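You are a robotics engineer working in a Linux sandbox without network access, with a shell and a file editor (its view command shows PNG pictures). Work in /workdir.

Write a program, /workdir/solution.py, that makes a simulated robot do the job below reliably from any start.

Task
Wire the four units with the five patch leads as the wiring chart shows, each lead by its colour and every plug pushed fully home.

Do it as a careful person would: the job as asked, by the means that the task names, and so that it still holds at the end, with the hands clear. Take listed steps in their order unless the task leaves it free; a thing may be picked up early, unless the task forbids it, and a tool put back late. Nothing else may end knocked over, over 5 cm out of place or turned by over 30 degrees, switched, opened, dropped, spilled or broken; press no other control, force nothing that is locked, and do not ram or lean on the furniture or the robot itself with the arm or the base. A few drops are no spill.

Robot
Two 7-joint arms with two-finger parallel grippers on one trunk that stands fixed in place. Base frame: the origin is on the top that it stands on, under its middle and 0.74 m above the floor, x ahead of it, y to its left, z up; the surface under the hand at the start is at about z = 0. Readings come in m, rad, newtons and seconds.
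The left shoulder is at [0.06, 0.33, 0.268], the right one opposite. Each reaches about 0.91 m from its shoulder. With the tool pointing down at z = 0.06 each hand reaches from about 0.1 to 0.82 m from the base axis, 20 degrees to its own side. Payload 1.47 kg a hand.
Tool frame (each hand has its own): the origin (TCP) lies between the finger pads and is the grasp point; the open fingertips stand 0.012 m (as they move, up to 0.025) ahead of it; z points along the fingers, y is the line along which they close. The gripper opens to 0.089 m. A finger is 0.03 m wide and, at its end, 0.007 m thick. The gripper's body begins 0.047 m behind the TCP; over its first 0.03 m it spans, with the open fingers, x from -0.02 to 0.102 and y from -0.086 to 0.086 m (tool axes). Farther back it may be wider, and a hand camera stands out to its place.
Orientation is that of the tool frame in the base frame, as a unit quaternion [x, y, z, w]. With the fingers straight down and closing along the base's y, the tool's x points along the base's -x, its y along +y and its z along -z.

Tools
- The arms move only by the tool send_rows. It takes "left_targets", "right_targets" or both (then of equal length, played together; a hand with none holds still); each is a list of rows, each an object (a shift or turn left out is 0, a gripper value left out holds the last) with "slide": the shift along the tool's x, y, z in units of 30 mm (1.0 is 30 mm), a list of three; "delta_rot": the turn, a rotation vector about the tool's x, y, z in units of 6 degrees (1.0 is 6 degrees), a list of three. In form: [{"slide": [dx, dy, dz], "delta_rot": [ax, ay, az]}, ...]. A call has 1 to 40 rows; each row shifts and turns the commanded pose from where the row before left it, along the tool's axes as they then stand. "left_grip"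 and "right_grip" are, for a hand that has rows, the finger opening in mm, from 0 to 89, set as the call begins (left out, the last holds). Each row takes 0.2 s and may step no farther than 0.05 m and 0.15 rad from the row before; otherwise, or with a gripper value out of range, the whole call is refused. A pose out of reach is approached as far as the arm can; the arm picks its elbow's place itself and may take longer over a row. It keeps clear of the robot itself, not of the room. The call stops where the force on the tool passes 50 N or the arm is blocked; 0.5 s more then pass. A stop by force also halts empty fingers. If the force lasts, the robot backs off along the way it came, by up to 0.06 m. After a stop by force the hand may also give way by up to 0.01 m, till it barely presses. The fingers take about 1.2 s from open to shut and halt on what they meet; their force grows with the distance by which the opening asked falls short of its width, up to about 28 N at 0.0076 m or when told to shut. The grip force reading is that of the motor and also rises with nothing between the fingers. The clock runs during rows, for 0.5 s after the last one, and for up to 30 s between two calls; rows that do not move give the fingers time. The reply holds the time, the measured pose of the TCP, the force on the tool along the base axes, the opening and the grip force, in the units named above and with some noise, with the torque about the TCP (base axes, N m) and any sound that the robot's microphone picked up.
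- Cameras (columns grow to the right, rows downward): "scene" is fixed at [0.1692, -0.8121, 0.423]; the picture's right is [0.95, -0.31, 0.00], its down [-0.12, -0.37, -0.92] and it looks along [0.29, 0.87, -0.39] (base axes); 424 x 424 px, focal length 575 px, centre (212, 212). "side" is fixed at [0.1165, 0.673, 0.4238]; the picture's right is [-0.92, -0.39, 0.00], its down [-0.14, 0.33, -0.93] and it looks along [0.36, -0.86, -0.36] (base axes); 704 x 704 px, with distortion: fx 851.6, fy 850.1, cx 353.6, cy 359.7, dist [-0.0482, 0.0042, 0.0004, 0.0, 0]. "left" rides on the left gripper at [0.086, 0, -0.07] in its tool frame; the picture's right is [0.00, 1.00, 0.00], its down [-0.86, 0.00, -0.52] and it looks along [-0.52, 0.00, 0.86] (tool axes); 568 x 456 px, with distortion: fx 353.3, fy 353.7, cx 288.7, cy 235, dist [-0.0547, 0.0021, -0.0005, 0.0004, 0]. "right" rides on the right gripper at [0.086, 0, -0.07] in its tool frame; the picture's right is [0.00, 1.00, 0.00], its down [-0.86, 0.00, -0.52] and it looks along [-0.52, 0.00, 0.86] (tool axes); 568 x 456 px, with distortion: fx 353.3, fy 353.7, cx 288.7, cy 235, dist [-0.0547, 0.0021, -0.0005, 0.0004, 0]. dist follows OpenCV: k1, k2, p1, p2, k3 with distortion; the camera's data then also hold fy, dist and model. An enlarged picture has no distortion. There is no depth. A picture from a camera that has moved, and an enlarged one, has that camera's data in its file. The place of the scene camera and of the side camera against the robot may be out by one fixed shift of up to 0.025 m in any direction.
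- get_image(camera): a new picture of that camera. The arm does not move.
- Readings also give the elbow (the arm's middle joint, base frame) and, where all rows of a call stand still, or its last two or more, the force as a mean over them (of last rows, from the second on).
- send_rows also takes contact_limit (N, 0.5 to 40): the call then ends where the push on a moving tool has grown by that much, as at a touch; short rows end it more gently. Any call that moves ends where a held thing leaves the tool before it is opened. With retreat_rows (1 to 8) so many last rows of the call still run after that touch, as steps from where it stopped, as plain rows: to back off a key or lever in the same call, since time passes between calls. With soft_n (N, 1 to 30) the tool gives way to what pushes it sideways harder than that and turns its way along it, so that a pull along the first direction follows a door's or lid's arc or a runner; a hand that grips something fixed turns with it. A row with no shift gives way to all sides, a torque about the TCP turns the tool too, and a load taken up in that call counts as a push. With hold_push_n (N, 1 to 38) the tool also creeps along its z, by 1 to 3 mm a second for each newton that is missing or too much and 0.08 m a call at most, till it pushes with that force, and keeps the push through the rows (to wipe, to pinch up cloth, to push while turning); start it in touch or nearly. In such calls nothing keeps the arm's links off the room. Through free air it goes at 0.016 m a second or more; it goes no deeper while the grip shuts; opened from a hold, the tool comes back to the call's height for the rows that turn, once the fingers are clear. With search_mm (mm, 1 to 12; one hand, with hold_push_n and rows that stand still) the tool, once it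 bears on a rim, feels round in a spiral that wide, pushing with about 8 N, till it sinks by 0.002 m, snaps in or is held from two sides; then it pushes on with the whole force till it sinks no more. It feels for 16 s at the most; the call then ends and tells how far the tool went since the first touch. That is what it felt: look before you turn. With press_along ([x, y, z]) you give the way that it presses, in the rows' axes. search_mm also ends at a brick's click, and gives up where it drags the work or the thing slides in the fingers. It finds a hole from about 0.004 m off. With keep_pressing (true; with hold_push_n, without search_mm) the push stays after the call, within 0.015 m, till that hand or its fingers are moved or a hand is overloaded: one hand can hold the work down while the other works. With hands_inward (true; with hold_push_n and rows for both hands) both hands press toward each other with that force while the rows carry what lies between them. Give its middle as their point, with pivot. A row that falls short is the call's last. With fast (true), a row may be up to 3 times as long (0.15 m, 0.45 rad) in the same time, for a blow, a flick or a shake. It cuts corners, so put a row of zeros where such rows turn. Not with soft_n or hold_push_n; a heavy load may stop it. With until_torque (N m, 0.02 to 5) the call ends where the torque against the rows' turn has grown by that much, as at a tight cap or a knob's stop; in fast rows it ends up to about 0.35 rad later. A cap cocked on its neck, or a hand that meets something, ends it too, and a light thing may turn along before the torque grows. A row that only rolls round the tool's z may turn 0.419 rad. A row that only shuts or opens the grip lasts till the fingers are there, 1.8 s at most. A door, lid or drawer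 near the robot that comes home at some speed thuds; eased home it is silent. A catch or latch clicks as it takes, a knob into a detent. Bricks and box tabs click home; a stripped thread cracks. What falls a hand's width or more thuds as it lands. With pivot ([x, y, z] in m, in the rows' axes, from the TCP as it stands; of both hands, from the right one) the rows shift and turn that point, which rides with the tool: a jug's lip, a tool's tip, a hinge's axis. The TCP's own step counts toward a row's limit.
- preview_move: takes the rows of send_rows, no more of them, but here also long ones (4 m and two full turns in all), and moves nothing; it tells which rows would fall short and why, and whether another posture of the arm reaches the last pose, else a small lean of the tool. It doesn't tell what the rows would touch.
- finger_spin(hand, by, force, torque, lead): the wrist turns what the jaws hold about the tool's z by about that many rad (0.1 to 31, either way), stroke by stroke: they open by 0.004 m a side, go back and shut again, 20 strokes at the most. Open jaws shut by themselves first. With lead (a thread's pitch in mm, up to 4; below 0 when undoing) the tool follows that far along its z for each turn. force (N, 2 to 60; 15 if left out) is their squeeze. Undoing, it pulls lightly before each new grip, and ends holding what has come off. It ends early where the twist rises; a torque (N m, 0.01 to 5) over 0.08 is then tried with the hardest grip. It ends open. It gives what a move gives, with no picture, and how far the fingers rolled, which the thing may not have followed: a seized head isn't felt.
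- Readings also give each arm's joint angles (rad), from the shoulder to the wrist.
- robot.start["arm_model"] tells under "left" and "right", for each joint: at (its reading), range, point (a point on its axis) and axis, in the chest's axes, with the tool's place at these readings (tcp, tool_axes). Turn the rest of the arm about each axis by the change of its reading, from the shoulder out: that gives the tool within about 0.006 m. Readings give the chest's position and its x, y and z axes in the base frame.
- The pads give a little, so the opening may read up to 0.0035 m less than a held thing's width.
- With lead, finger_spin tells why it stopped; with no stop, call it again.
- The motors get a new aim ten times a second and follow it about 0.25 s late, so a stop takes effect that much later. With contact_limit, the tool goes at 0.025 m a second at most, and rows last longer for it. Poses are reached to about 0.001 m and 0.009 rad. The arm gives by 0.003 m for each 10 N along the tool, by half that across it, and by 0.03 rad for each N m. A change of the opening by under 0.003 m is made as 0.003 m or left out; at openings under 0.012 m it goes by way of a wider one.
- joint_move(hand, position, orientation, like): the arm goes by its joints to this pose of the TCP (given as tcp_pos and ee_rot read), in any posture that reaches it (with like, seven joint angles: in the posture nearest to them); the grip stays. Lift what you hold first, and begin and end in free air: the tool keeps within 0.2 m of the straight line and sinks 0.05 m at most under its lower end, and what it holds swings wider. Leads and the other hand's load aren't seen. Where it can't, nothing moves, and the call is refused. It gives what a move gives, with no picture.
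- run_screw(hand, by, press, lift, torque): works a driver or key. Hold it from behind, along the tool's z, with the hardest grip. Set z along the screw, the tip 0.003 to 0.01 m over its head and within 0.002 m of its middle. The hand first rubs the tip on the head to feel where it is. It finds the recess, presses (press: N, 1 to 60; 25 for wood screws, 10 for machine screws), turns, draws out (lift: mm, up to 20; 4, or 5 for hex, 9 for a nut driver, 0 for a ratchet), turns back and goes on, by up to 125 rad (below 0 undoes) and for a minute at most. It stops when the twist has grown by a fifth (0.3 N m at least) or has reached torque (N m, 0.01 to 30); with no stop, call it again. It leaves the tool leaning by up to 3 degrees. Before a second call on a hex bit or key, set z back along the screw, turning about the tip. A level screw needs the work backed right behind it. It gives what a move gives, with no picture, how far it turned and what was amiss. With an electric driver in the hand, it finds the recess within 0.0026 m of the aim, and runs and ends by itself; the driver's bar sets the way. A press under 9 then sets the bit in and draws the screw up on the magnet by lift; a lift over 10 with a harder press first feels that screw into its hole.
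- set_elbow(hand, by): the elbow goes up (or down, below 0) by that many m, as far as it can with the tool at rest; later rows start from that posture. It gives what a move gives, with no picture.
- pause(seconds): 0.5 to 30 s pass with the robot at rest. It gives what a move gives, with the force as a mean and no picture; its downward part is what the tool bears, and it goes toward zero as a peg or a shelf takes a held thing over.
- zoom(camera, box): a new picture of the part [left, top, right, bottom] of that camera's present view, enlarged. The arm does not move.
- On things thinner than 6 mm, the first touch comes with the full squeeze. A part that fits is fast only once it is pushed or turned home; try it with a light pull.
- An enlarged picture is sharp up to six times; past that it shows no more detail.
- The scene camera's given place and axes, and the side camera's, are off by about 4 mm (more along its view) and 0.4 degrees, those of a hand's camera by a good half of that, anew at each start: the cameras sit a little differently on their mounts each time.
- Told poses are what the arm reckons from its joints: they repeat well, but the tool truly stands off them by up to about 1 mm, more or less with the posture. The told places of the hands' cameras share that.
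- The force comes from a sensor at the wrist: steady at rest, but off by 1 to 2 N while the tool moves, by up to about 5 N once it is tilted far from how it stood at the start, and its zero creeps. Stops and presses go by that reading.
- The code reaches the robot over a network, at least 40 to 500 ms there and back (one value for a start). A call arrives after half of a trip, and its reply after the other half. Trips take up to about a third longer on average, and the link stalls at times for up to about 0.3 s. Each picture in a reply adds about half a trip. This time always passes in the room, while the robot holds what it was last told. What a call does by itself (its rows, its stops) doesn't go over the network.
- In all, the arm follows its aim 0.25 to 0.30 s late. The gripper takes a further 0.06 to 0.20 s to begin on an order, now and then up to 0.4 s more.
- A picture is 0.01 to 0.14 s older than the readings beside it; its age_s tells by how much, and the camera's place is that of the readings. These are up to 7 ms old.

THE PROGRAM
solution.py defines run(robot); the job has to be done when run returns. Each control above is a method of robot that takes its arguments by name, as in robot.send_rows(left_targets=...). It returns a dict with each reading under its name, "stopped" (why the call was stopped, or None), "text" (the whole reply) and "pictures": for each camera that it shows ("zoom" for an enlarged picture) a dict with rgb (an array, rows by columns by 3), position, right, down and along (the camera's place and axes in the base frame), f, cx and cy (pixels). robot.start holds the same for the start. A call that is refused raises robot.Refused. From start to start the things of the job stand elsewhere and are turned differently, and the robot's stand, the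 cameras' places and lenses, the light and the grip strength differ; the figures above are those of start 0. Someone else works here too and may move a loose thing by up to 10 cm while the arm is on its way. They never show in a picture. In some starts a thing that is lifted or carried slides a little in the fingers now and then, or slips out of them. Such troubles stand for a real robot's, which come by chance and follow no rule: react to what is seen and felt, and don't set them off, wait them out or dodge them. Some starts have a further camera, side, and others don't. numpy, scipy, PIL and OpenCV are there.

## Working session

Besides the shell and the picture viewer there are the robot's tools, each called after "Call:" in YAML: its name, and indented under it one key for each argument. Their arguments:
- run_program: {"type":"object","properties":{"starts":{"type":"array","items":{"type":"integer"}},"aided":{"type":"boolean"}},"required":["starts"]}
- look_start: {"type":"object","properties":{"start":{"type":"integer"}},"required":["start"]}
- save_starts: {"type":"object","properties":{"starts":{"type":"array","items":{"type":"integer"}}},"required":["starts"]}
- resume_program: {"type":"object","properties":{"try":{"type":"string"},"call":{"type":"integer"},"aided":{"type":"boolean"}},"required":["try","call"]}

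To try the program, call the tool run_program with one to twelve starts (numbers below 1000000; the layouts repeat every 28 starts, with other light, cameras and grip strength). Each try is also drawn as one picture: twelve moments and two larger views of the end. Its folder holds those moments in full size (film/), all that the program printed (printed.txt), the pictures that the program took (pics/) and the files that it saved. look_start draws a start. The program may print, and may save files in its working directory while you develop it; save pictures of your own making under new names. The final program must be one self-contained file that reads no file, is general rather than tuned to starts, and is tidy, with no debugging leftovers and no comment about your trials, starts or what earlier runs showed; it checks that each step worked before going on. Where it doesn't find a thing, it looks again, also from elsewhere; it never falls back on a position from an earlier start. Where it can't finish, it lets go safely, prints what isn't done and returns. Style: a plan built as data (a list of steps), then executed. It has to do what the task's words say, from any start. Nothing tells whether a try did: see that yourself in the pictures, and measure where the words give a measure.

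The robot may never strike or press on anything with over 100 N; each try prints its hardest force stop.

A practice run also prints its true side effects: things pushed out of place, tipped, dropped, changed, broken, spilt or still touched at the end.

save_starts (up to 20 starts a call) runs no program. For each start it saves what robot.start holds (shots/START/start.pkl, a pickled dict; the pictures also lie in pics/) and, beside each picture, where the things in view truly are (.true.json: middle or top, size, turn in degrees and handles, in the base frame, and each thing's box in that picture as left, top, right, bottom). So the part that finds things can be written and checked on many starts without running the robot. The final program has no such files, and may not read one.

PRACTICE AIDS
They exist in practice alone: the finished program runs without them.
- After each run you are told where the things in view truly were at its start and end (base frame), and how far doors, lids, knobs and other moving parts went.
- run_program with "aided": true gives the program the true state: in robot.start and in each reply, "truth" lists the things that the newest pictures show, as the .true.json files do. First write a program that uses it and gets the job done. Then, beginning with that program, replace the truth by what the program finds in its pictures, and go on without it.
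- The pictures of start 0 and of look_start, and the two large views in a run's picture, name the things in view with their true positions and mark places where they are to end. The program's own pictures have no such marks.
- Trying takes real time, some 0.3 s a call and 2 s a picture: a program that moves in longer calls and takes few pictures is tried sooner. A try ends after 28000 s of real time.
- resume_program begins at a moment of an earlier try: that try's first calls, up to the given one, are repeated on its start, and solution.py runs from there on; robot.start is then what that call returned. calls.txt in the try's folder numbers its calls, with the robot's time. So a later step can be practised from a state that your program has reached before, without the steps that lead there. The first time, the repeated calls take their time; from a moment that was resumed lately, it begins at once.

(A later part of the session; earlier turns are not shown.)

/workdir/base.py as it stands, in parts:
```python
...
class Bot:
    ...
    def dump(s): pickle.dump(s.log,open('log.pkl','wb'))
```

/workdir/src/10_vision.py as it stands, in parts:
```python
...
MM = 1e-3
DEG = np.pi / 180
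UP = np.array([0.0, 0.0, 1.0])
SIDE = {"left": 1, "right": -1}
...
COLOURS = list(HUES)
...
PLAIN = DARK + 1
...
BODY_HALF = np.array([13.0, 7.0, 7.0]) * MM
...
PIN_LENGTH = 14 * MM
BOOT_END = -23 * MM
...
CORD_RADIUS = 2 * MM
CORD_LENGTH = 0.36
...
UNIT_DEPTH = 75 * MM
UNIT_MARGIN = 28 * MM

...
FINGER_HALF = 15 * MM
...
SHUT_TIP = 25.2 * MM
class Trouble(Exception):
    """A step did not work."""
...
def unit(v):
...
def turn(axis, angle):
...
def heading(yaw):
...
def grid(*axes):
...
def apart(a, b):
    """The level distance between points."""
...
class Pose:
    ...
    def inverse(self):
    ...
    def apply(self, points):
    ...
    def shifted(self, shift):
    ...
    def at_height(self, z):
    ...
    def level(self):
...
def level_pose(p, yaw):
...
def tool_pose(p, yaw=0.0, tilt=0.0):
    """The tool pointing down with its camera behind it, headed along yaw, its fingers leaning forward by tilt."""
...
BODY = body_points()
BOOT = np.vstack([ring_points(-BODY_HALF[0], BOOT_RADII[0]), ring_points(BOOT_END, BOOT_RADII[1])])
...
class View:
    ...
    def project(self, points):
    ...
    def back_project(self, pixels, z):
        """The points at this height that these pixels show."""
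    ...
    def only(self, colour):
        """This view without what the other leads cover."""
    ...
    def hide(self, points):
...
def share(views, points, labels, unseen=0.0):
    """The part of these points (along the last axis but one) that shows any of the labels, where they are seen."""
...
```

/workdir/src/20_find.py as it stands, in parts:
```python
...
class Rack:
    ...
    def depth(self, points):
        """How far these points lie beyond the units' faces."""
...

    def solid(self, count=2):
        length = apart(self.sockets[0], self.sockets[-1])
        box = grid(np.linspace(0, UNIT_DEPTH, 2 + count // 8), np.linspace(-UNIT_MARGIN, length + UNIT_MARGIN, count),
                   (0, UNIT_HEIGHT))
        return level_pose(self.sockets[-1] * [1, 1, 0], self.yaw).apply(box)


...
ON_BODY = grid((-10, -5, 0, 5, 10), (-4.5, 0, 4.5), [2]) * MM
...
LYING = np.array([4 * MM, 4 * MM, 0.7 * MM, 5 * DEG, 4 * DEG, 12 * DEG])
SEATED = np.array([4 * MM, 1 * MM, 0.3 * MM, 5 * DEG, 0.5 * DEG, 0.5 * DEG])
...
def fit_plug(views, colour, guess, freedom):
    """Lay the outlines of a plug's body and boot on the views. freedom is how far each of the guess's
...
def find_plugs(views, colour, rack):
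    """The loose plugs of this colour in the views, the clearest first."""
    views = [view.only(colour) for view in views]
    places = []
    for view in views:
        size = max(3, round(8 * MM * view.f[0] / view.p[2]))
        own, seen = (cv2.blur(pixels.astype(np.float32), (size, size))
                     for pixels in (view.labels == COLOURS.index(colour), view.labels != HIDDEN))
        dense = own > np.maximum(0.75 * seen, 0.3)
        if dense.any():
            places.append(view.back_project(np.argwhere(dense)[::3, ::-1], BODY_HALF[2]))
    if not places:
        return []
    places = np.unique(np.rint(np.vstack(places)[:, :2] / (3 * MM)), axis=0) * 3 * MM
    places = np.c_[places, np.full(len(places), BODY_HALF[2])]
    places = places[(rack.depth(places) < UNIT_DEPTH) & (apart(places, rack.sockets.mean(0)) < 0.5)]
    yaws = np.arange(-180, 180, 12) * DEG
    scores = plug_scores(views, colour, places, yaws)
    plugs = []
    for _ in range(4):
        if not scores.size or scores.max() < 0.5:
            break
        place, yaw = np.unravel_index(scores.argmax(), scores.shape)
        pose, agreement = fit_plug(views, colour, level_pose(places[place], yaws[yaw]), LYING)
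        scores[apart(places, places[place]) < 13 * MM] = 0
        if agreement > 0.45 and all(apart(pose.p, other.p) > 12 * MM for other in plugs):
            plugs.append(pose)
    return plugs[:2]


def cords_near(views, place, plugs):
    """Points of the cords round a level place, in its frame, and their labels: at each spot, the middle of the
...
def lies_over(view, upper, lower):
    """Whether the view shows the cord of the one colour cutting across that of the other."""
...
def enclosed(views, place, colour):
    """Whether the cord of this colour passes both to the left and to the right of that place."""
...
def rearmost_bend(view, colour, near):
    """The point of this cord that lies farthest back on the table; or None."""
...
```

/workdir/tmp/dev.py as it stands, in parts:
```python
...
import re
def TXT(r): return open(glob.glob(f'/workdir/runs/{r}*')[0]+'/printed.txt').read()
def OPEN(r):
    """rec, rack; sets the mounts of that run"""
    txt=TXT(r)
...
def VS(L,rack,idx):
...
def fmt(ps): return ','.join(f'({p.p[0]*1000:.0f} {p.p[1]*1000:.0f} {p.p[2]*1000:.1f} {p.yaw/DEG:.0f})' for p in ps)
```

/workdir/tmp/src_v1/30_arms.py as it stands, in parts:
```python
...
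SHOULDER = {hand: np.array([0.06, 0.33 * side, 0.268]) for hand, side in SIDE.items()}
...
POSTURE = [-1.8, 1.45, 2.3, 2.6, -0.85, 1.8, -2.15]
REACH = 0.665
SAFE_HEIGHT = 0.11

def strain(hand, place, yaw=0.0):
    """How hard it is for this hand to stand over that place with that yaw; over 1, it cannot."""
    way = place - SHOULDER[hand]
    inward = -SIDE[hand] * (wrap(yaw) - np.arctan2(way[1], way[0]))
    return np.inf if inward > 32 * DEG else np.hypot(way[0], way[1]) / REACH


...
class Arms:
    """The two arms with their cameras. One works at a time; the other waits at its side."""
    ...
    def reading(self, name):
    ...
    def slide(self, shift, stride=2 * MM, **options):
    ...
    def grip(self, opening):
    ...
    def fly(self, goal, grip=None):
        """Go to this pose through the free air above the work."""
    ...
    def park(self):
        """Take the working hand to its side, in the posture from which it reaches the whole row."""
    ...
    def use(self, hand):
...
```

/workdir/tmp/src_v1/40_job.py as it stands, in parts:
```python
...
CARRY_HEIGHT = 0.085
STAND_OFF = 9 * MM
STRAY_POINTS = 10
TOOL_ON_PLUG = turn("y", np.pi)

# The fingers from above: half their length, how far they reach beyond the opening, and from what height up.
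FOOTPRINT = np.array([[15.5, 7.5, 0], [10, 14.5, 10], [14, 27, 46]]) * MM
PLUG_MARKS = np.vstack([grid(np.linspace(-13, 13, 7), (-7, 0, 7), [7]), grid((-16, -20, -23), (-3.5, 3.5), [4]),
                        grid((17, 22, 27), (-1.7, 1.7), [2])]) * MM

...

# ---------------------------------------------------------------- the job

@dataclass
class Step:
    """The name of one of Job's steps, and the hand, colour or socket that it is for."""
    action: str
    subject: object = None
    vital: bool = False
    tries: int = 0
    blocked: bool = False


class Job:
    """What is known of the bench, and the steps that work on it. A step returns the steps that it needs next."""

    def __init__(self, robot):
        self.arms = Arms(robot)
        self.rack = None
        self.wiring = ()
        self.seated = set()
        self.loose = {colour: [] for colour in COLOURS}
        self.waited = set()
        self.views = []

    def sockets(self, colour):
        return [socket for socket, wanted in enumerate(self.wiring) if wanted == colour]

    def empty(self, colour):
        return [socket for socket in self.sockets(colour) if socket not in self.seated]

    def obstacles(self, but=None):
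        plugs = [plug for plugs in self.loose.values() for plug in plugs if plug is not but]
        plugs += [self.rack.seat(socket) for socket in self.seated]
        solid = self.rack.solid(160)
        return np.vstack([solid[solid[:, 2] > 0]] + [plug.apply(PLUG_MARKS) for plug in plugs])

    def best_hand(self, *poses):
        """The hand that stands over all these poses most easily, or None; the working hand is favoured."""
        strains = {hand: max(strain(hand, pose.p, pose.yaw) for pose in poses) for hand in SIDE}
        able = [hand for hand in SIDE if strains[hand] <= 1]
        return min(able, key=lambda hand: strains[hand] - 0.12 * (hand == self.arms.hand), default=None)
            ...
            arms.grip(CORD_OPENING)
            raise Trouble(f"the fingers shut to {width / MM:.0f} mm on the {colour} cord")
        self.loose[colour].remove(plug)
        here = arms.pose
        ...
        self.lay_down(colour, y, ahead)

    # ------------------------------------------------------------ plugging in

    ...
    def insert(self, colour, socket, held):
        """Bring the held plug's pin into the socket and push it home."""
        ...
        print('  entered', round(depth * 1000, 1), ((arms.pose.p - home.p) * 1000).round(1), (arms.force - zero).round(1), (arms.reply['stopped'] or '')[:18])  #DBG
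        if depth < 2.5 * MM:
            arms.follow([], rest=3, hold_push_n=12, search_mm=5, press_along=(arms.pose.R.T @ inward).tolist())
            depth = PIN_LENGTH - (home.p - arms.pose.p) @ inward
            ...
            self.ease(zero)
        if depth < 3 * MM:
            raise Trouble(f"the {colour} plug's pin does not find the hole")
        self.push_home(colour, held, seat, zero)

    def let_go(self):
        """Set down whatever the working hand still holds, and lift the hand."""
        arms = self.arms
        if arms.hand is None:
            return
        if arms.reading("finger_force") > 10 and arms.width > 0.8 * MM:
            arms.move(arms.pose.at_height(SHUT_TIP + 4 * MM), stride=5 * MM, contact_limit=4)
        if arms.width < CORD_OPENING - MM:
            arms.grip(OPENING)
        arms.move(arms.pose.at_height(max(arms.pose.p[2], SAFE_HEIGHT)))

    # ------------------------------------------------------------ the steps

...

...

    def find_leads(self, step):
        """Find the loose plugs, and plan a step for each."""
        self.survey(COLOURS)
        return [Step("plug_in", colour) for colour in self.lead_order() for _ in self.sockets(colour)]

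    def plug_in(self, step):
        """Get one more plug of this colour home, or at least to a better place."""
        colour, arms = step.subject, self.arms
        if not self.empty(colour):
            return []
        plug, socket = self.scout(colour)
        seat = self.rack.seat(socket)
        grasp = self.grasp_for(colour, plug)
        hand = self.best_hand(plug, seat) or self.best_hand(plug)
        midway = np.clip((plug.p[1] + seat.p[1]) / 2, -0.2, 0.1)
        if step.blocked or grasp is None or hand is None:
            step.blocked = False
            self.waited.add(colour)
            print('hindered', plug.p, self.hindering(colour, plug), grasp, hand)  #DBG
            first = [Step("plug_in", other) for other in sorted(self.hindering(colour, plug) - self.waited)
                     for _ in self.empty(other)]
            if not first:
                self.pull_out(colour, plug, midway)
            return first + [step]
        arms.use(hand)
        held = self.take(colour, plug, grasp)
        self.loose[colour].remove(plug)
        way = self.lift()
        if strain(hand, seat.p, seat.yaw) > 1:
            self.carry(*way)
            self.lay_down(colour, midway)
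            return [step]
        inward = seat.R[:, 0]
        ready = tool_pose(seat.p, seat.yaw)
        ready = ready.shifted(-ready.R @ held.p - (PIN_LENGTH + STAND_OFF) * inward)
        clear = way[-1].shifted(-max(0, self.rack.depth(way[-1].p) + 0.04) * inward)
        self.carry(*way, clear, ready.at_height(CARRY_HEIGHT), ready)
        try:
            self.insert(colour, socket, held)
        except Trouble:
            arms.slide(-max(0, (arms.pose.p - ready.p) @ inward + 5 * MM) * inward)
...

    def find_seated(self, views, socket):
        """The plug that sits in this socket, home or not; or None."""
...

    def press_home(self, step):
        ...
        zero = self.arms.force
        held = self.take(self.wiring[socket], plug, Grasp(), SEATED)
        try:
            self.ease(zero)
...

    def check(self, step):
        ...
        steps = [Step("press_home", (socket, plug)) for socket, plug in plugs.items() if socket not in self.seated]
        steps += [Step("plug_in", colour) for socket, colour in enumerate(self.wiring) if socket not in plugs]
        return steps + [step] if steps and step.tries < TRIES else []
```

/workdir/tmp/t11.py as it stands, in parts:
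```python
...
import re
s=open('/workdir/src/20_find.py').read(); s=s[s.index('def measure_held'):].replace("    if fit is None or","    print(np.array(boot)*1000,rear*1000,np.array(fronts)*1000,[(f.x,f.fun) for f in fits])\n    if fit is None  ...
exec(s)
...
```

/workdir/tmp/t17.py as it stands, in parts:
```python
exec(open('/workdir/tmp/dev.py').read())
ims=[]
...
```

View /workdir/tmp/a.png

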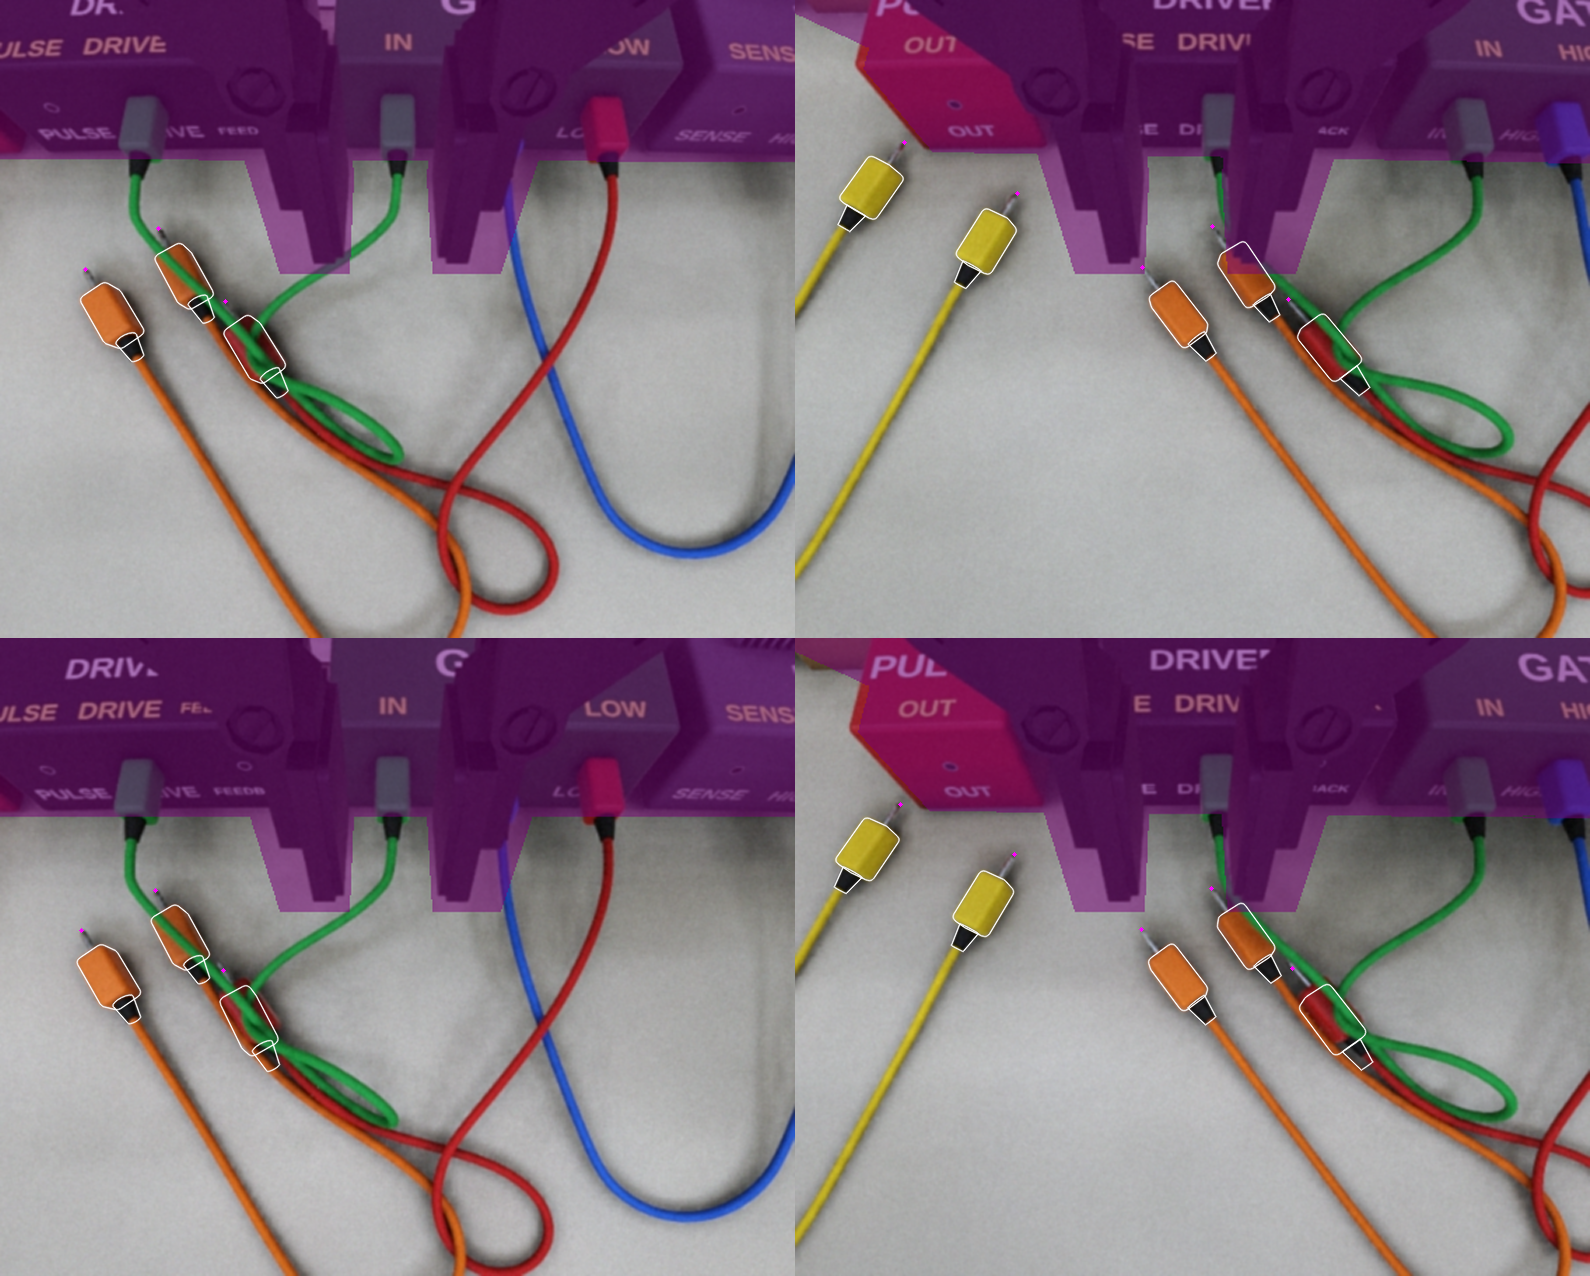

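```bash
cd /workdir; python3 - <<'E'
p='src/10_vision.py'; s=open(p).read()
s=s.replace("UNIT_MARGIN = 28 * MM","UNIT_MARGIN = 31 * MM")
s=s.replace('''    def solid(self, count=2):
''','''    def solid(self, count=2):
''')
open(p,'w').write(s)
p='src/20_find.py'; s=open(p).read()
s=s.replace('''    places = places[(rack.depth(places) < UNIT_DEPTH) & (apart(places, rack.sockets.mean(0)) < 0.5)]
''','''    beside = abs(places[:, 1] - np.clip(places[:, 1], *rack.sockets[[-1, 0], 1])) > UNIT_MARGIN + 4 * MM
    places = places[(rack.depth(places) < UNIT_DEPTH * beside) & (apart(places, rack.sockets.mean(0)) < 0.5)]
''')
s=s.replace('''        if agreement > 0.45 and all(apart(pose.p, other.p) > 12 * MM for other in plugs):
            plugs.append(pose)
    return plugs[:2]
''','''        if agreement > 0.45 and all(apart(pose.p, other.p) > 12 * MM for other in plugs):
            plugs[pose] = agreement
    return sorted(plugs, key=plugs.get, reverse=True)
''').replace("    plugs = []\n    for _ in range(4):","    plugs = {}\n    for _ in range(4):")
open(p,'w').write(s)

p='src/30_arms.py'; s=open(p).read()
s=s.replace("REACH = 0.665\n","REACH = (0.22, 0.665)\n")
s=s.replace('''    return np.inf if inward > 32 * DEG else np.hypot(way[0], way[1]) / REACH
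''','''    radius = np.hypot(way[0], way[1])
    return np.inf if inward > 32 * DEG or radius < REACH[0] else radius / REACH[1]
''')
open(p,'w').write(s)
E
cat > src/35_grasp.py <<'E'


# ---------------------------------------------------------------- grasps

OPENING = 22 * MM
NARROW = 17.5 * MM
LOW_TIP = 1.5 * MM
HIGH_TIP = 5 * MM
SWEEP_TIP = 15.5 * MM
TOOL_ON_PLUG = turn("y", np.pi)

# The fingers from above: half their length, how far they reach beyond the opening, and from what height up.
FOOTPRINT = np.array([[15, 7, 0], [10, 14, 9], [14, 26, 46]]) * MM
PLUG_MARKS = np.vstack([grid(np.linspace(-13, 13, 7), (-7, 0, 7), [6]), grid((-16, -20, -23), (-3.5, 3.5), [3]),
                        grid((17, 22, 27), (-1.7, 1.7), [2])]) * MM


@dataclass(frozen=True)
class Grasp:
    """How the fingers come to a plug: they go down at the entry, measured from their place on the plug,
    and then go level. To sweep cords off the plug they do so shut, just above it; else open and low."""
    setback: float = 6 * MM
    opening: float = OPENING
    tip: float = LOW_TIP
    entry: tuple = (0, 0)
    sweep: bool = False

    @property
    def stations(self):
        """Where the fingertips stand in the plug's frame, and the opening: at the entry, in place, and down."""
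        opening, tip = (0, SWEEP_TIP) if self.sweep else (self.opening, self.tip)
        place = np.array([-self.setback, 0, -BODY_HALF[2]])
        return ((place + [*self.entry, tip], opening), (place + tip * UP, opening),
                (place + self.tip * UP, self.opening))

    @property
    def whole(self):
        """Whether the plug can be pushed home in this grasp."""
        return 4 * MM <= self.setback <= 14 * MM

    @property
    def manner(self):
        return self.sweep, *np.sign(self.entry)


def all_grasps():
    slides = [((along * MM, 0), False) for along in (0, -30, -44, 34)]
    sweeps = [(tuple(entry), True) for entry in grid((0, -26, 24), (0, -12, 12, -22, 22)) * MM]
    return [Grasp(setback * MM, opening, tip, *approach) for setback, opening, tip, approach in
            itertools.product((6, 10, 4, 14, 22, -10, -20), (OPENING, NARROW), (LOW_TIP, HIGH_TIP), slides + sweeps)]


def tool_at(plug, tips):
    """The tool's pose with its fingertips at this point of a plug's frame, leaning as the plug does."""
    tilt = np.clip(np.arcsin(plug.R[2, 0]), -15 * DEG, 15 * DEG)
    tool = tool_pose(plug.p, plug.yaw, tilt)
    place = tool.apply(TOOL_ON_PLUG @ tips)
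    place[2] = max(place[2], LOW_TIP + FINGER_HALF * np.sin(abs(tilt)))
    return Pose(place - SHUT_TIP * tool.R[:, 2], tool.R)


def room(points, tips, opening):
    """The level room that each point has from fingers that have come down to there; below 0, they meet."""
    along, aside, above = (points - tips).T
    gaps = [np.where(above > height, np.maximum(abs(along) - length, abs(aside) - opening / 2 - reach), np.inf)
            for length, reach, height in FOOTPRINT]
    return np.min(gaps, axis=0)


def hazard(grasp, cords, loose, fixed):
    """What speaks against a grasp, among these points of cords, of loose plugs and of what cannot give way."""
    entry, place, down = grasp.stations
    way = (entry, ((entry[0] + place[0]) / 2, entry[1]), down)
    if any((room(fixed, *station) < 1.5 * MM).any() for station in way):
        return np.inf
    total = (0.3 * grasp.sweep + 0.4 * (not grasp.sweep and any(grasp.entry)) + 3 * np.hypot(*grasp.entry)
             + 0.04 * (grasp.opening < OPENING) + 0.03 * (grasp.tip > LOW_TIP)
             + 8 * abs(grasp.setback - Grasp.setback) + 0.8 * (not grasp.whole))
    descents = [(cords, *entry)] + [(cords[cords[:, 2] < place[0][2]], *down)] * grasp.sweep
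    for points, tips, opening in descents:
        met = room(points + 0.5 * CORD_RADIUS * UP * (tips[2] < LOW_TIP + MM - BODY_HALF[2]), tips, opening) < MM
        caught = met & (abs(points[:, 1] - tips[1]) < max(opening, NARROW) / 2 + MM)
        total += 1.5 * min(caught.sum() / 12, 1) + 0.4 * min(met.sum() / 24, 1)
        total += 3 * (room(loose, tips, opening) < MM).any()
    return total + 0.2 * (room(loose, *down) < 2.5 * MM).any()


def cord_path(start, end):
    """About where a lead's cord lies between two plugs: a curve of the cord's length that leaves both straight."""
    t = np.linspace(0, 1, 40)[:, None]
    a, b = (plug.apply([BOOT_END, 0, 0]) for plug in (start, end))
    for pull in np.arange(0.02, 0.26, 0.01):
        path = ((1 - t) ** 3 * a + 3 * t * (1 - t) ** 2 * (a - pull * start.R[:, 0])
                + 3 * t ** 2 * (1 - t) * (b - pull * end.R[:, 0]) + t ** 3 * b)
        if np.linalg.norm(np.diff(path, axis=0), axis=1).sum() > CORD_LENGTH:
            break
    return np.vstack([start.p, path, end.p])


def within(loop, place):
    """How far a place lies inside a closed path, seen from above; below 0, it lies outside."""
    return cv2.pointPolygonTest((loop[:, :2] / MM).astype(np.float32), tuple(map(float, place[:2] / MM)), True) * MM
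E
python3 - <<'E'
p='/workdir/src/40_job.py'; s=open(p).read()
old_plug=s[s.index("    # ------------------------------------------------------------ plugging in"):]
head='''

# ---------------------------------------------------------------- the job

HOVER_HEIGHT = 0.085
CARRY_HEIGHT = 0.11
STAND_OFF = 9 * MM


@dataclass
class Step:
    """The name of one of Job's steps, and the hand, colour or socket that it is for."""
    action: str
    subject: object = None
    allowed: int = 3
    vital: bool = False
    tries: int = 0
    failed: Counter = field(default_factory=Counter)


def plug_in_step(colour):
    return Step("plug_in", colour, allowed=9)


class Job:
    """What is known of the bench, and the steps that work on it. A step returns the steps that it needs next."""

    def __init__(self, robot):
        self.arms = Arms(robot)
        self.rack = None
        self.wiring = ()
        self.seated = set()
        self.loose = {colour: [] for colour in COLOURS}
        self.views = []

    def sockets(self, colour):
        return [socket for socket, wanted in enumerate(self.wiring) if wanted == colour]

    def empty(self, colour):
        return [socket for socket in self.sockets(colour) if socket not in self.seated]

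    def far_apart(self, colour, other):
        """Whether two leads, once plugged in, would be too short to stay hooked round each other."""
        ours, theirs = (self.rack.sockets[self.sockets(each), 1] for each in (colour, other))
        return max(ours.min() - theirs.max(), theirs.min() - ours.max()) > 0.4 * CORD_LENGTH

    def best_hand(self, *poses):
        """The hand that stands over all these poses most easily, or None; the working hand is favoured."""
        strains = {hand: max(strain(hand, pose.p, pose.yaw) for pose in poses) for hand in SIDE}
        able = [hand for hand in SIDE if strains[hand] <= 1]
        return min(able, key=lambda hand: strains[hand] - 0.12 * (hand == self.arms.hand), default=None)

    def nearest_hand(self, place):
        if abs(place[1]) > 0.12:
            return "left" if place[1] > 0 else "right"
        return self.best_hand(level_pose(place, 0)) or self.arms.hand

    # ------------------------------------------------------------ looking

    def look(self, with_seated=False):
        """A view without the units and, unless asked for, without the seated plugs."""
        view = self.arms.look()
        view.hide(self.rack.solid())
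        for socket in () if with_seated else self.seated:
            for shape in (BODY, BOOT):
                view.hide(self.rack.seat(socket).apply(shape * 1.2))
        return view

    def look_down(self, place, height=0.125, grip=OPENING, with_seated=False):
        """Look down on a place from as near to it as the arm and the chart allow."""
        shoulder = SHOULDER[self.arms.hand] * [1, 1, 0]
        way = np.array([min(place[0] + 0.03, self.rack.sockets[:, 0].min() + 0.02), place[1], 0]) - shoulder
        tcp = shoulder + unit(way) * np.clip(np.linalg.norm(way), REACH[0] + 0.02, REACH[1] - 0.045) + height * UP
        self.arms.fly(tool_pose(tcp, tilt=-15 * DEG), grip=grip)
        return self.look(with_seated)

    def look_closely(self, place):
        """Two views of a place, from its left and from its right."""
        asides = (0.06, -0.06) if self.arms.pose.p[1] > place[1] else (-0.06, 0.06)
        return [self.look_down(place + [0, aside, 0]) for aside in asides]

    def note_plugs(self, views):
        """Update the loose plugs from these views; those that lie outside them are kept."""
        self.views = views
        for colour, known in self.loose.items():
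            if not self.empty(colour):
                known.clear()
                continue
            found = find_plugs(views, colour, self.rack)
            bare = [view.only(colour) for view in views]
            unseen = [plug for plug in known if share(bare, plug.apply(ON_BODY), COLOURS.index(colour), 1) > 0.6
                      and all(apart(plug.p, other.p) > 0.012 for other in found)]
            self.loose[colour] = (found + unseen)[:len(self.empty(colour))]
        print('loose', ' '.join(c[0] + ''.join(f'({p.p[0] * 1000:.0f} {p.p[1] * 1000:.0f} {p.p[2] * 1000:.0f} {p.yaw / DEG:.0f})' for p in ps) for c, ps in self.loose.items() if ps))  #DBG

    def survey(self, colours, rounds):
        """Look over the whole bench, and again from elsewhere while plugs of these colours are missing."""
        middle = self.rack.sockets.mean(0)
        for height, backs, asides in rounds:
            views = []
            for aside, back in itertools.product(asides, backs):
                place = middle + [-back, aside, 0]
                self.arms.use(self.nearest_hand(place))
                views.append(self.look_down(place, height, 0.089))
            self.note_plugs(views)
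            if all(len(self.loose[colour]) == len(self.empty(colour)) for colour in colours):
                return

    def scout(self, colour):
        """Look closely at the plug to move next, and at the other one if that then seems the better.
        Returns the plug and its socket, or None."""
        places, views, searched = [], [], False
        while len(places) < 4:
            if len(self.loose[colour]) < len(self.empty(colour)) and not searched:
                self.survey([colour], SURVEYS[1:])
                places, views, searched = [], [], True
            if not self.loose[colour]:
                return None
            plug, socket = self.choose(colour)
            if any(apart(plug.p, place) < 0.045 for place in places):
                return plug, socket
            self.arms.use(self.best_hand(plug, self.rack.seat(socket)) or self.nearest_hand(plug.p))
            places.append(plug.p)
            views += self.look_closely(plug.p)
            self.note_plugs(views)
        return None

    # ------------------------------------------------------------ choosing

    def lead_order(self):
        """The order that takes the leads from the top down and lays the fewest cords on loose plugs."""
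        def cost(first, later):
            loop = cord_path(*map(self.rack.seat, self.sockets(first)))
            weight = 4 if self.far_apart(first, later) else 1
            total = 1.5 * weight * any(lies_over(view, later, first) for view in self.views)
            for plug in self.loose[later]:
                inside = within(loop, plug.p)
                total += np.exp(-(inside / 0.025) ** 2) * (1 + (self.rack.depth(plug.p) > -0.05))
                total += 0.2 * weight * (inside > 0)
            return total

        costs = {pair: cost(*pair) for pair in itertools.permutations(COLOURS, 2)}
        order = min(itertools.permutations(COLOURS),
                    key=lambda order: sum(costs[pair] for pair in itertools.combinations(order, 2)))
        print('order', ' '.join(order), ' '.join(f'{a[0]}{b[0]}={costs[a, b]:.1f}' for a, b in itertools.combinations(order, 2) if costs[a, b] > 0.1), 'over', [a[0] + b[0] for a, b in costs if any(lies_over(view, a, b) for view in self.views)])  #DBG
        return order

    def too_far(self, colour, plug, socket):
        """Whether taking this plug to that socket would drag the lead's other plug along."""
        return any(apart(other.p, self.rack.seat(socket).p) > CORD_LENGTH + 0.015
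                   for other in self.loose[colour] if other is not plug)

    def choose(self, colour):
        """The plug to move next and its socket. It must not cross the other plug, or the cord would twist."""
        plugs, sockets = sorted(self.loose[colour], key=lambda plug: -plug.p[1]), self.empty(colour)
        if len(plugs) == 1:
            return plugs[0], max(sockets, key=lambda socket: apart(self.rack.sockets[socket], plugs[0].p))
        margins = (self.rack.sockets[sockets[0], 1] - plugs[1].p[1], plugs[0].p[1] - self.rack.sockets[sockets[1], 1])
        plug, socket, _ = max(zip(plugs, sockets, margins), key=lambda move: (
            move[2] > 0.03 and not self.too_far(colour, *move[:2]), move[2]))
        return plug, socket

    def ensnared(self, colour):
        """Whether a loose plug lies in the loop of a seated lead that it must not be hooked round."""
        return any(enclosed(self.views, plug.p, other) for plug in self.loose[colour] for other in COLOURS
                   if not self.empty(other) and self.far_apart(colour, other))

    def best_grasp(self, colour, plug, failed):
        """The grasp with the least hazard, shunning manners that have failed; None if the fingers have no room."""
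        plugs = [(name, each) for name, known in self.loose.items() for each in known]
        cords, labels = cords_near(self.views, plug.level(), plugs)
        own = (labels == COLOURS.index(colour)) & (abs(cords[:, 1]) < BODY_HALF[1])
        units = self.rack.solid(200)
        solids = ([each.apply(PLUG_MARKS) for _, each in plugs if apart(each.p, plug.p) > 8 * MM],
                  [self.rack.seat(socket).apply(PLUG_MARKS) for socket in self.seated] + [units[units[:, 2] > 0]])
        loose, fixed = (plug.level().inverse().apply(np.vstack([np.empty((0, 3)), *points])) for points in solids)
        fixed = fixed[apart(fixed, 0) < 0.1]
        costs = {grasp: hazard(grasp, cords[~own], loose, fixed) + 0.7 * failed[grasp.manner] for grasp in all_grasps()}
        best = min(costs, key=costs.get)
        print('  grasp', [round(x * 1000, 1) for x in (best.setback, best.opening, best.tip)], 'entry', [round(x * 1000) for x in map(float, best.entry)], 'sweep' * best.sweep, f'{costs[best]:.2f} plain {costs[Grasp()]:.2f}')  #DBG
        return best if np.isfinite(costs[best]) else None

    # ------------------------------------------------------------ handling

    def hover(self, colour, plug, freedom):
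        """Go above a plug and look at it once more. Returns its pose."""
        self.arms.fly(tool_pose(plug.p, plug.yaw).at_height(HOVER_HEIGHT), grip=OPENING)
        view = self.look()
        self.views.append(view)
        again, agreement = fit_plug([view.only(colour)], colour, plug, freedom * [1, 1, 0.1, 0.1, 0.1, 0.5])
        print('take', colour, (plug.p * 1000).round(1), f'{plug.yaw / DEG:.0f} pitch {plug.R[2, 0] / DEG:.0f} again', ((plug.inverse() @ again).p * 1000).round(1), f'{agreement:.2f}')  #DBG
        if apart(again.p, plug.p) > 4 * MM or (agreement < 0.35 and share(
                [view.only(colour)], plug.apply(ON_BODY), COLOURS.index(colour), 1) < 0.8):
            raise Trouble(f"the {colour} plug is no longer where it was seen")
        if again.p[2] < BODY_HALF[2] + 2 * MM and abs(again.R[2, 0]) < 6 * DEG:
            return level_pose(view.back_project(view.project(again.p), BODY_HALF[2])[0], again.yaw)
        return again

    def take(self, colour, plug, grasp):
        """Close the fingers on a plug's body. Returns the plug's pose in the tool frame."""
        arms = self.arms
        entry, place, down = (tool_at(plug, tips) for tips, _ in grasp.stations)
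        gently = dict(stride=5 * MM, rest=1, contact_limit=5)
        stopped = arms.move(entry.at_height(HOVER_HEIGHT - 5 * MM), entry, place, grip=grasp.stations[0][1], **gently)
        if grasp.sweep and not stopped:
            arms.grip(grasp.opening)
            stopped = arms.move(down, **gently)
        if stopped:
            raise Trouble(f"the fingers meet something at the {colour} plug")
        before = arms.force
        excess = arms.grip(0) - 2 * BODY_HALF[1]
        print('  shut', round(arms.width * 1000, 1), (arms.force - before).round(1))  #DBG
        if not -1.5 * MM < excess < 0.35 * MM:
            arms.grip(OPENING)
            raise Trouble(f"the fingers shut to {excess / MM:+.1f} mm of the {colour} plug's width")
        held = arms.pose.inverse() @ plug
        return Pose(held.p * [1, 0, 1], TOOL_ON_PLUG @ turn("y", arms.pose.tilt - np.arcsin(plug.R[2, 0])))

    def carry(self, *way):
        """Move what is held, gently, and stop if its cord catches."""
        before = self.arms.width
        stopped = self.arms.move(*way, stride=0.02, rest=2, contact_limit=5)
        if self.arms.width < 0.7 * before:
            raise Trouble("the plug slipped out of the fingers")
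        if stopped:
            raise Trouble("the lead caught on something")

    def lift(self):
        """The way up from the table: backward first, out from under things and away from the units."""
        here = self.arms.pose
        back = here.shifted(-20 * MM * heading(here.yaw))
        up = back.at_height(CARRY_HEIGHT)
        return (here.shifted(6 * MM * UP), back.shifted(12 * MM * UP), up,
                up.shifted(-max(0, self.rack.depth(up.p) + 0.04) * heading(self.rack.yaw)))

    def lay_down(self, colour, held, near):
        """Lay the held plug on a free spot near this place."""
        arms = self.arms
        self.carry(arms.pose.at_height(CARRY_HEIGHT), tool_pose(near).at_height(CARRY_HEIGHT))
        view = self.look()
        spots = near * [1, 1, 0] + grid(np.arange(-0.04, 0.031, 0.01), np.arange(-0.03, 0.031, 0.01), [BODY_HALF[2]])
        around = grid(np.linspace(-0.03, 0.03, 25), np.linspace(-0.024, 0.024, 21), [0])
        taken = [label for label in range(PLAIN) if label != COLOURS.index(colour)]
        cost = share([view], spots[:, None] + around, taken, unseen=1) + 0.5 * apart(spots, near)
        cost += [strain(arms.hand, spot) > 1 for spot in spots]
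        cost += sum(apart(spots, other.p) < 0.04 for other in self.loose[colour])
        spot = level_pose(spots[cost.argmin()], 0)
        print('lay down at', (spot.p * 1000).round(), f'{cost.min():.3f}')  #DBG
        goal = tool_at(spot, [held.p[0], 0, -BODY_HALF[2]])
        self.carry(goal.at_height(CARRY_HEIGHT - 0.01))
        arms.move(goal, stride=5 * MM, contact_limit=3)
        arms.grip(OPENING)
        self.loose[colour].append(spot)

    def resting_place(self, colour, plug, socket, grasp):
        """Where this plug must be laid down on its way to that socket, or None if it can go straight there."""
        seat = self.rack.seat(socket)
        face = self.rack.sockets[:, 0].mean()
        if self.too_far(colour, plug, socket):
            other = self.rack.sockets[sum(self.sockets(colour)) - socket, 1]
            return np.array([face - 0.23, other + 0.07 * np.sign(seat.p[1] - other), 0])
        if strain(self.arms.hand, seat.p, seat.yaw) > 1:
            return np.array([face - 0.23, np.clip(seat.p[1], -0.08, 0.08), 0])
        if not grasp.whole:
            return np.array([min(plug.p[0] - 0.05, face - 0.1), plug.p[1], 0])
        return None

'''
tail=old_plug
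def rep(a,b):
    global tail
    assert a in tail, a
    tail=tail.replace(a,b)
rep("        if depth < 2.5 * MM:\n","        if depth < 3 * MM:\n")
a=tail.index("    def let_go"); b=tail.index("    # ------------------------------------------------------------ the steps")
tail=tail[:a]+'''    def let_go(self):
        """Set down whatever the working hand still holds, and lift the hand gently."""
        arms = self.arms
        if arms.hand is None:
            return
        if arms.reading("finger_force") > 10 and arms.width > 2 * MM:
            arms.move(arms.pose.at_height(SHUT_TIP + LOW_TIP), stride=5 * MM, contact_limit=3)
            arms.grip(OPENING)
        if arms.pose.p[2] < SAFE_HEIGHT - MM:
            arms.move(arms.pose.at_height(SAFE_HEIGHT), contact_limit=8)

'''+tail[b:]
a=tail.index("    def find_leads"); b=tail.index("    def find_seated")
tail=tail[:a]+'''    def find_leads(self, step):
        """Find the loose plugs, and plan a step for each."""
        self.survey(COLOURS, SURVEYS)
        return [plug_in_step(colour) for colour in self.lead_order() for _ in self.sockets(colour)]

    def plug_in(self, step):
        """Get one more plug of this colour home, or at least to a better place."""
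        colour, arms = step.subject, self.arms
        if not self.empty(colour):
            return []
        draw_first = [Step("draw_back", colour, allowed=1), step]
        move = self.scout(colour)
        if move is None or (step.tries <= 2 and self.ensnared(colour)):
            return draw_first
        plug, socket = move
        seat = self.rack.seat(socket)
        hand = self.best_hand(plug, seat) or self.best_hand(plug)
        if hand is None or self.rack.depth(plug.p) > 0.02 or step.failed.total() >= 3:
            step.failed.clear()
            return draw_first
        arms.use(hand)
        pose = self.hover(colour, plug, LYING)
        grasp = self.best_grasp(colour, pose, step.failed)
        if grasp is None:
            return draw_first
        step.failed[grasp.manner] += 1
        held = self.take(colour, pose, grasp)
        resting_place = self.resting_place(colour, plug, socket, grasp)
        self.loose[colour].remove(plug)
        if resting_place is not None:
            self.carry(*self.lift())
            self.lay_down(colour, held, resting_place)
            step.failed.clear()
            return [step]
        inward = seat.R[:, 0]
        ready = tool_pose(seat.p, seat.yaw)
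        ready = ready.shifted(-ready.R @ held.p - (PIN_LENGTH + STAND_OFF) * inward)
        self.carry(*self.lift(), ready.at_height(CARRY_HEIGHT), ready)
        step.failed.clear()
        try:
            self.insert(colour, socket, held)
        except Trouble:
            arms.slide(-max(0, (arms.pose.p - ready.p) @ inward + 5 * MM) * inward)
            if arms.width > 2 * MM:
                self.lay_down(colour, held, seat.p - 0.11 * inward)
            raise
        arms.grip(OPENING)
        self.seated.add(socket)
        return []

    def draw_back(self, step):
        """Hook the shut fingers into the rearmost bend of a lead, and draw the lead out toward the free middle."""
        colour, arms = step.subject, self.arms
        near = np.mean([plug.p for plug in self.loose[colour]] or self.rack.sockets[self.sockets(colour)], axis=0)
        arms.use(self.nearest_hand(near))
        view = self.look_down(near - [0.17, 0, 0], 0.2, 0.089)
        bend = rearmost_bend(view, colour, near)
        if bend is None:
            raise Trouble(f"the {colour} cord is not seen")
        spots = bend + grid(np.arange(22, 51, 4), np.arange(-12, 13, 4), [0]) * MM
        blade = grid(np.arange(-17, 18, 2), np.arange(-9, 10, 2), [0]) * MM
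        spot = spots[np.argmin(share([view], spots[:, None] + blade, range(PLAIN), 1) + 0.3 * apart(spots, bend))]
        back = np.clip(spot[0] - 0.12, 0, DRAW_LENGTH)
        inward = np.sign(self.rack.sockets[self.sockets(colour), 1].mean() - spot[1])
        shift = np.array([-back, inward * max(np.sqrt(DRAW_LENGTH ** 2 - back ** 2), abs(spot[1]) - 0.15), 0])
        hand = self.best_hand(level_pose(spot, 0), level_pose(spot + shift, 0))
        print('draw', colour, (bend * 1000).round(), (spot * 1000).round(), (shift * 1000).round(), hand)  #DBG
        if hand is None:
            raise Trouble(f"the bend of the {colour} cord is out of reach")
        arms.use(hand)
        goal = tool_pose(spot)
        arms.fly(goal.at_height(SHUT_TIP + 0.03), grip=0)
        arms.move(goal.at_height(SHUT_TIP + 6 * MM), stride=5 * MM, contact_limit=4)
        arms.move(goal.at_height(SHUT_TIP - 4 * MM), stride=1.5 * MM, contact_limit=3)
        print('  touch', (arms.pose.p * 1000).round(1), arms.force)  #DBG
        if arms.pose.p[2] > SHUT_TIP + 2 * MM:
            raise Trouble(f"the fingers meet something in the bend of the {colour} cord")
        arms.slide(1.2 * MM * UP)
        start = arms.pose
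        arms.move(start.shifted(shift), stride=0.01, contact_limit=4)
        print('  drawn', ((arms.pose.p - start.p) * 1000).round(1), arms.force)  #DBG
        drawn = arms.pose.p - start.p
        arms.move(arms.pose.shifted(-8 * MM * unit(shift) + 3 * MM * UP), arms.pose.at_height(0.06), contact_limit=6)
        self.loose[colour] = [plug.shifted(0.8 * drawn) for plug in self.loose[colour]]

'''+tail[b:]
rep("        held = self.take(self.wiring[socket], plug, Grasp(), SEATED)\n","        held = self.take(self.wiring[socket], self.hover(self.wiring[socket], plug, SEATED), Grasp())\n")
rep('''        steps += [Step("plug_in", colour) for socket''','''        steps += [plug_in_step(colour) for socket''')
rep("steps and step.tries < TRIES else []","steps and step.tries < step.allowed else []")
head=head.replace("STAND_OFF = 9 * MM\n",'''STAND_OFF = 9 * MM
DRAW_LENGTH = 0.11

# Rounds of looks over the bench: the height, how far before the units, and how far to the left of their middle.
SURVEYS = ((0.22, (0.10, 0.25), (-0.22, 0.02, 0.26)),
           (0.20, (0.16,), (0.28, 0.10, -0.08, -0.26)),
           (0.14, (0.05, 0.24), (-0.30, -0.15, 0, 0.15, 0.30)))
''')
open(p,'w').write(head+tail)
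E
cat > src/90_main.py <<'E'


# ---------------------------------------------------------------- the plan

MOST_STEPS = 70


def make_plan():
    return [Step("calibrate", "right", vital=True),
            Step("calibrate", "left", vital=True),
            Step("find_units", vital=True),
            Step("read_chart", vital=True),
            Step("find_leads", vital=True),
            Step("check", allowed=4)]


def execute(job, plan):
    """Work through the steps. One that fails is tried again; only a vital one that keeps failing ends the job."""
    steps = deque(plan)
    done = 0
    while steps and done < MOST_STEPS:
        step = steps.popleft()
        if step.tries == step.allowed:
            if step.vital:
                return
            continue
        step.tries += 1
        done += 1
        print('==', step.action, step.subject if isinstance(step.subject, str) else '', step.tries, job.arms.reply['time_s'])  #DBG
        try:
            steps.extendleft(reversed(getattr(job, step.action)(step) or []))
        except Trouble as trouble:
            print(f"{step.action}: {trouble}")
            job.let_go()
            steps.appendleft(step)


def run(robot):
    job = Job(robot)
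    execute(job, make_plan())
    job.let_go()
    job.arms.park()
    if not job.wiring:
        print("Not done: no lead is plugged in.")
    for socket, colour in enumerate(job.wiring):
        if socket not in job.seated:
            print(f"Not done: the {colour} plug in socket {socket + 1} from the left.")
E
cat > tmp/hook.py <<'E'


# ---- development hook
import pickle as _pickle, traceback as _tb, time as _time
np.set_printoptions(precision=3, suppress=True, linewidth=200, legacy='1.25')
_LIMIT = globals().get('_LIMIT', 1100)
class _Out(BaseException): pass
class _Rec:
    def __init__(s, robot):
        s._r = robot; s.Refused = robot.Refused; s.start = robot.start; s.log = [('start', {}, s._slim(robot.start))]
        s._t0 = robot.start['time_s']
    def _slim(s, rep):
        rep = dict(rep)
        if rep.get('pictures'): rep['pictures'] = {k: dict(v, rgb=cv2.imencode('.png', v['rgb'])[1]) for k, v in rep['pictures'].items()}
        return rep
    def __getattr__(s, name):
        def f(**a):
            try: rep = getattr(s._r, name)(**a)
            except s.Refused as e:
                s.log.append((name, a, str(e))); raise
            s.log.append((name, a, s._slim(rep)))
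            if rep.get('time_s', 0) - s._t0 > _LIMIT or len(s.log) > 700: raise _Out()
            return rep
        return f
_run = run
_print = print
def run(robot):
    global print
    rec = _Rec(robot); t = _time.time(); lines = []
    def print(*a):
        lines.append(' '.join([f'[{len(rec.log) - 1}]', *map(str, a)]))
    try: _run(rec)
    except _Out: print('OUT OF TIME')
    except Exception: print(_tb.format_exc())
    finally:
        _pickle.dump(rec.log, open('rec.pkl', 'wb')); print('real', round(_time.time() - t), 'cpu', round(_time.process_time()), 'pictures', sum(n in ('get_image', 'zoom') for n, _, _ in rec.log))
        open('log.txt', 'w').write('\n'.join(lines) + '\n'); _print(lines[-2][-300:]); _print(lines[-1])
E
sed -i 's/printed.txt/log.txt/' tmp/show.sh
python3 - <<'E'
p='/workdir/tmp/dev.py'; s=open(p).read()
s=s.replace("def TXT(r): return open(glob.glob(f'/workdir/runs/{r}*')[0]+'/printed.txt').read()","def TXT(r):\n    d=glob.glob(f'/workdir/runs/{r}*')[0]\n    return open(d+('/log.txt' if os.path.exists(d+'/log.txt') else '/printed.txt')).read()")
open(p,'w').write(s)
E
cat > tmp/t18.py <<'E'
exec(open('/workdir/tmp/dev.py').read())
WIR=('orange','orange','green','yellow','green','blue','red','yellow','blue','red')
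class R: start={}
def job_for(rack,seated=()):
    j=Job(R); j.rack=rack; j.wiring=WIR; j.seated=set(seated); return j
if __name__=='__main__':
  for r,sets in (('012_start12',[((28,30,33),(),None),((36,38,40),(),'green'),((275,277),(2,4,5,8,6,3,7),'orange'),((115,117),(2,4,5,8,6),'red'),((115,117),(2,4,5,8,6),'orange'),((308,310),(2,4,5,8,6,3,7,0),'orange'),((380,382),(2,4,5,8,6,3,7,0,1),'red')]),('012_start17',[((28,30,33),(),None)]),('012_start3',[((28,30,33),(),None),((28,30,33),(),'green')])):
    L,rack=OPEN(r)
    for idx,seated,c in sets:
        j=job_for(rack,seated); j.note_plugs(VS(L,rack,idx))
        if c is None: j.lead_order(); continue
        for p in j.loose[c]:
            t=time.time(); j.best_grasp(c,p,Counter()); print('   ',c,fmt([p]),round(time.time()-t,2))
E
python3 tmp/t18.py
```

```text
loose r(339 1 8 -8)(346 70 8 -12) o(430 107 8 -15)(370 31 8 -23) y(436 228 7 -25)(407 169 8 -25) g(403 -175 6 9)(398 -120 6 7) b(405 -319 7 -27)(435 -260 5 -25)
order orange green blue red yellow oy=1.1 gr=1.1 over ['or', 'gb']
loose r(339 1 6 -10) o(370 31 7 -25) g(398 -120 6 9)(403 -177 6 7) b(406 -319 6 -28)(435 -260 6 -26)
  grasp [6.0, 22.0, 1.5] entry [0, 0]  0.00 plain 0.00
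    green (398 -120 6.5 9) 0.2
  grasp [6.0, 22.0, 1.5] entry [0, 0]  0.00 plain 0.00
    green (403 -177 6.1 7) 0.22
loose o(372 77 7 39)(388 54 7 39)
  grasp [6.0, 17.5, 5.0] entry [0, 0]  0.07 plain 3.20
    orange (372 77 6.9 39) 0.19
  grasp [6.0, 22.0, 5.0] entry [0, 12] sweep 0.37 plain 5.10
    orange (388 54 7.1 39) 0.16
loose r(358 17 7 35) o(373 81 7 37)(391 52 7 32) y(408 169 7 -26)(436 228 7 -29)
  grasp [6.0, 22.0, 1.5] entry [0, 0]  1.90 plain 1.90
    red (358 17 7.0 35) 0.19
loose r(358 17 7 35) o(373 81 7 37)(391 52 7 32) y(408 169 7 -26)(436 228 7 -29)
  grasp [6.0, 22.0, 5.0] entry [0, 0]  0.03 plain 0.20
    orange (373 81 7.3 37) 0.2
  grasp [-10.0, 22.0, 1.5] entry [0, -22] sweep 1.29 plain 4.48
    orange (391 52 6.6 32) 0.16
loose r(359 17 7 50) o(370 56 7 57)
  grasp [6.0, 17.5, 1.5] entry [34, 0]  0.74 plain 3.60
    orange (370 56 6.7 57) 0.19
loose r(394 -45 7 13)
  grasp [4.0, 17.5, 1.5] entry [-44, 0]  0.67 plain 1.90
    red (394 -45 6.5 13) 0.16
loose r(388 -84 5 -1)(387 -18 6 -0) o(356 -48 5 -8)(366 18 6 -4) y(467 301 7 -35)(431 246 7 -36) g(351 -189 5 -14)(367 -126 5 -16) b(396 -315 7 32)(430 -371 7 31)
order orange green red blue yellow gr=0.6 rb=0.2 over []
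loose r(363 -80 5 16)(343 -18 5 18) o(353 34 5 -29)(385 91 5 -27) y(372 205 6 0)(373 138 6 2) g(350 -188 5 -10)(341 -169 7 -31) b(259 -223 5 -2)(253 -133 6 12)
order green red blue yellow orange gr=0.8 go=0.8 rb=0.6 yo=0.3 over ['yo', 'gr']
loose r(363 -80 5 16)(343 -18 5 18) o(353 34 5 -29)(385 91 5 -27) y(372 205 6 0)(373 138 6 2) g(350 -188 5 -10)(341 -169 7 -31) b(259 -223 5 -2)(253 -133 6 12)
  grasp [4.0, 22.0, 1.5] entry [34, 0]  0.72 plain 3.20
    green (350 -188 5.0 -10) 0.19
  grasp [10.0, 22.0, 1.5] entry [-44, 0]  0.86 plain 3.34
    green (341 -169 7.4 -31) 0.18
```

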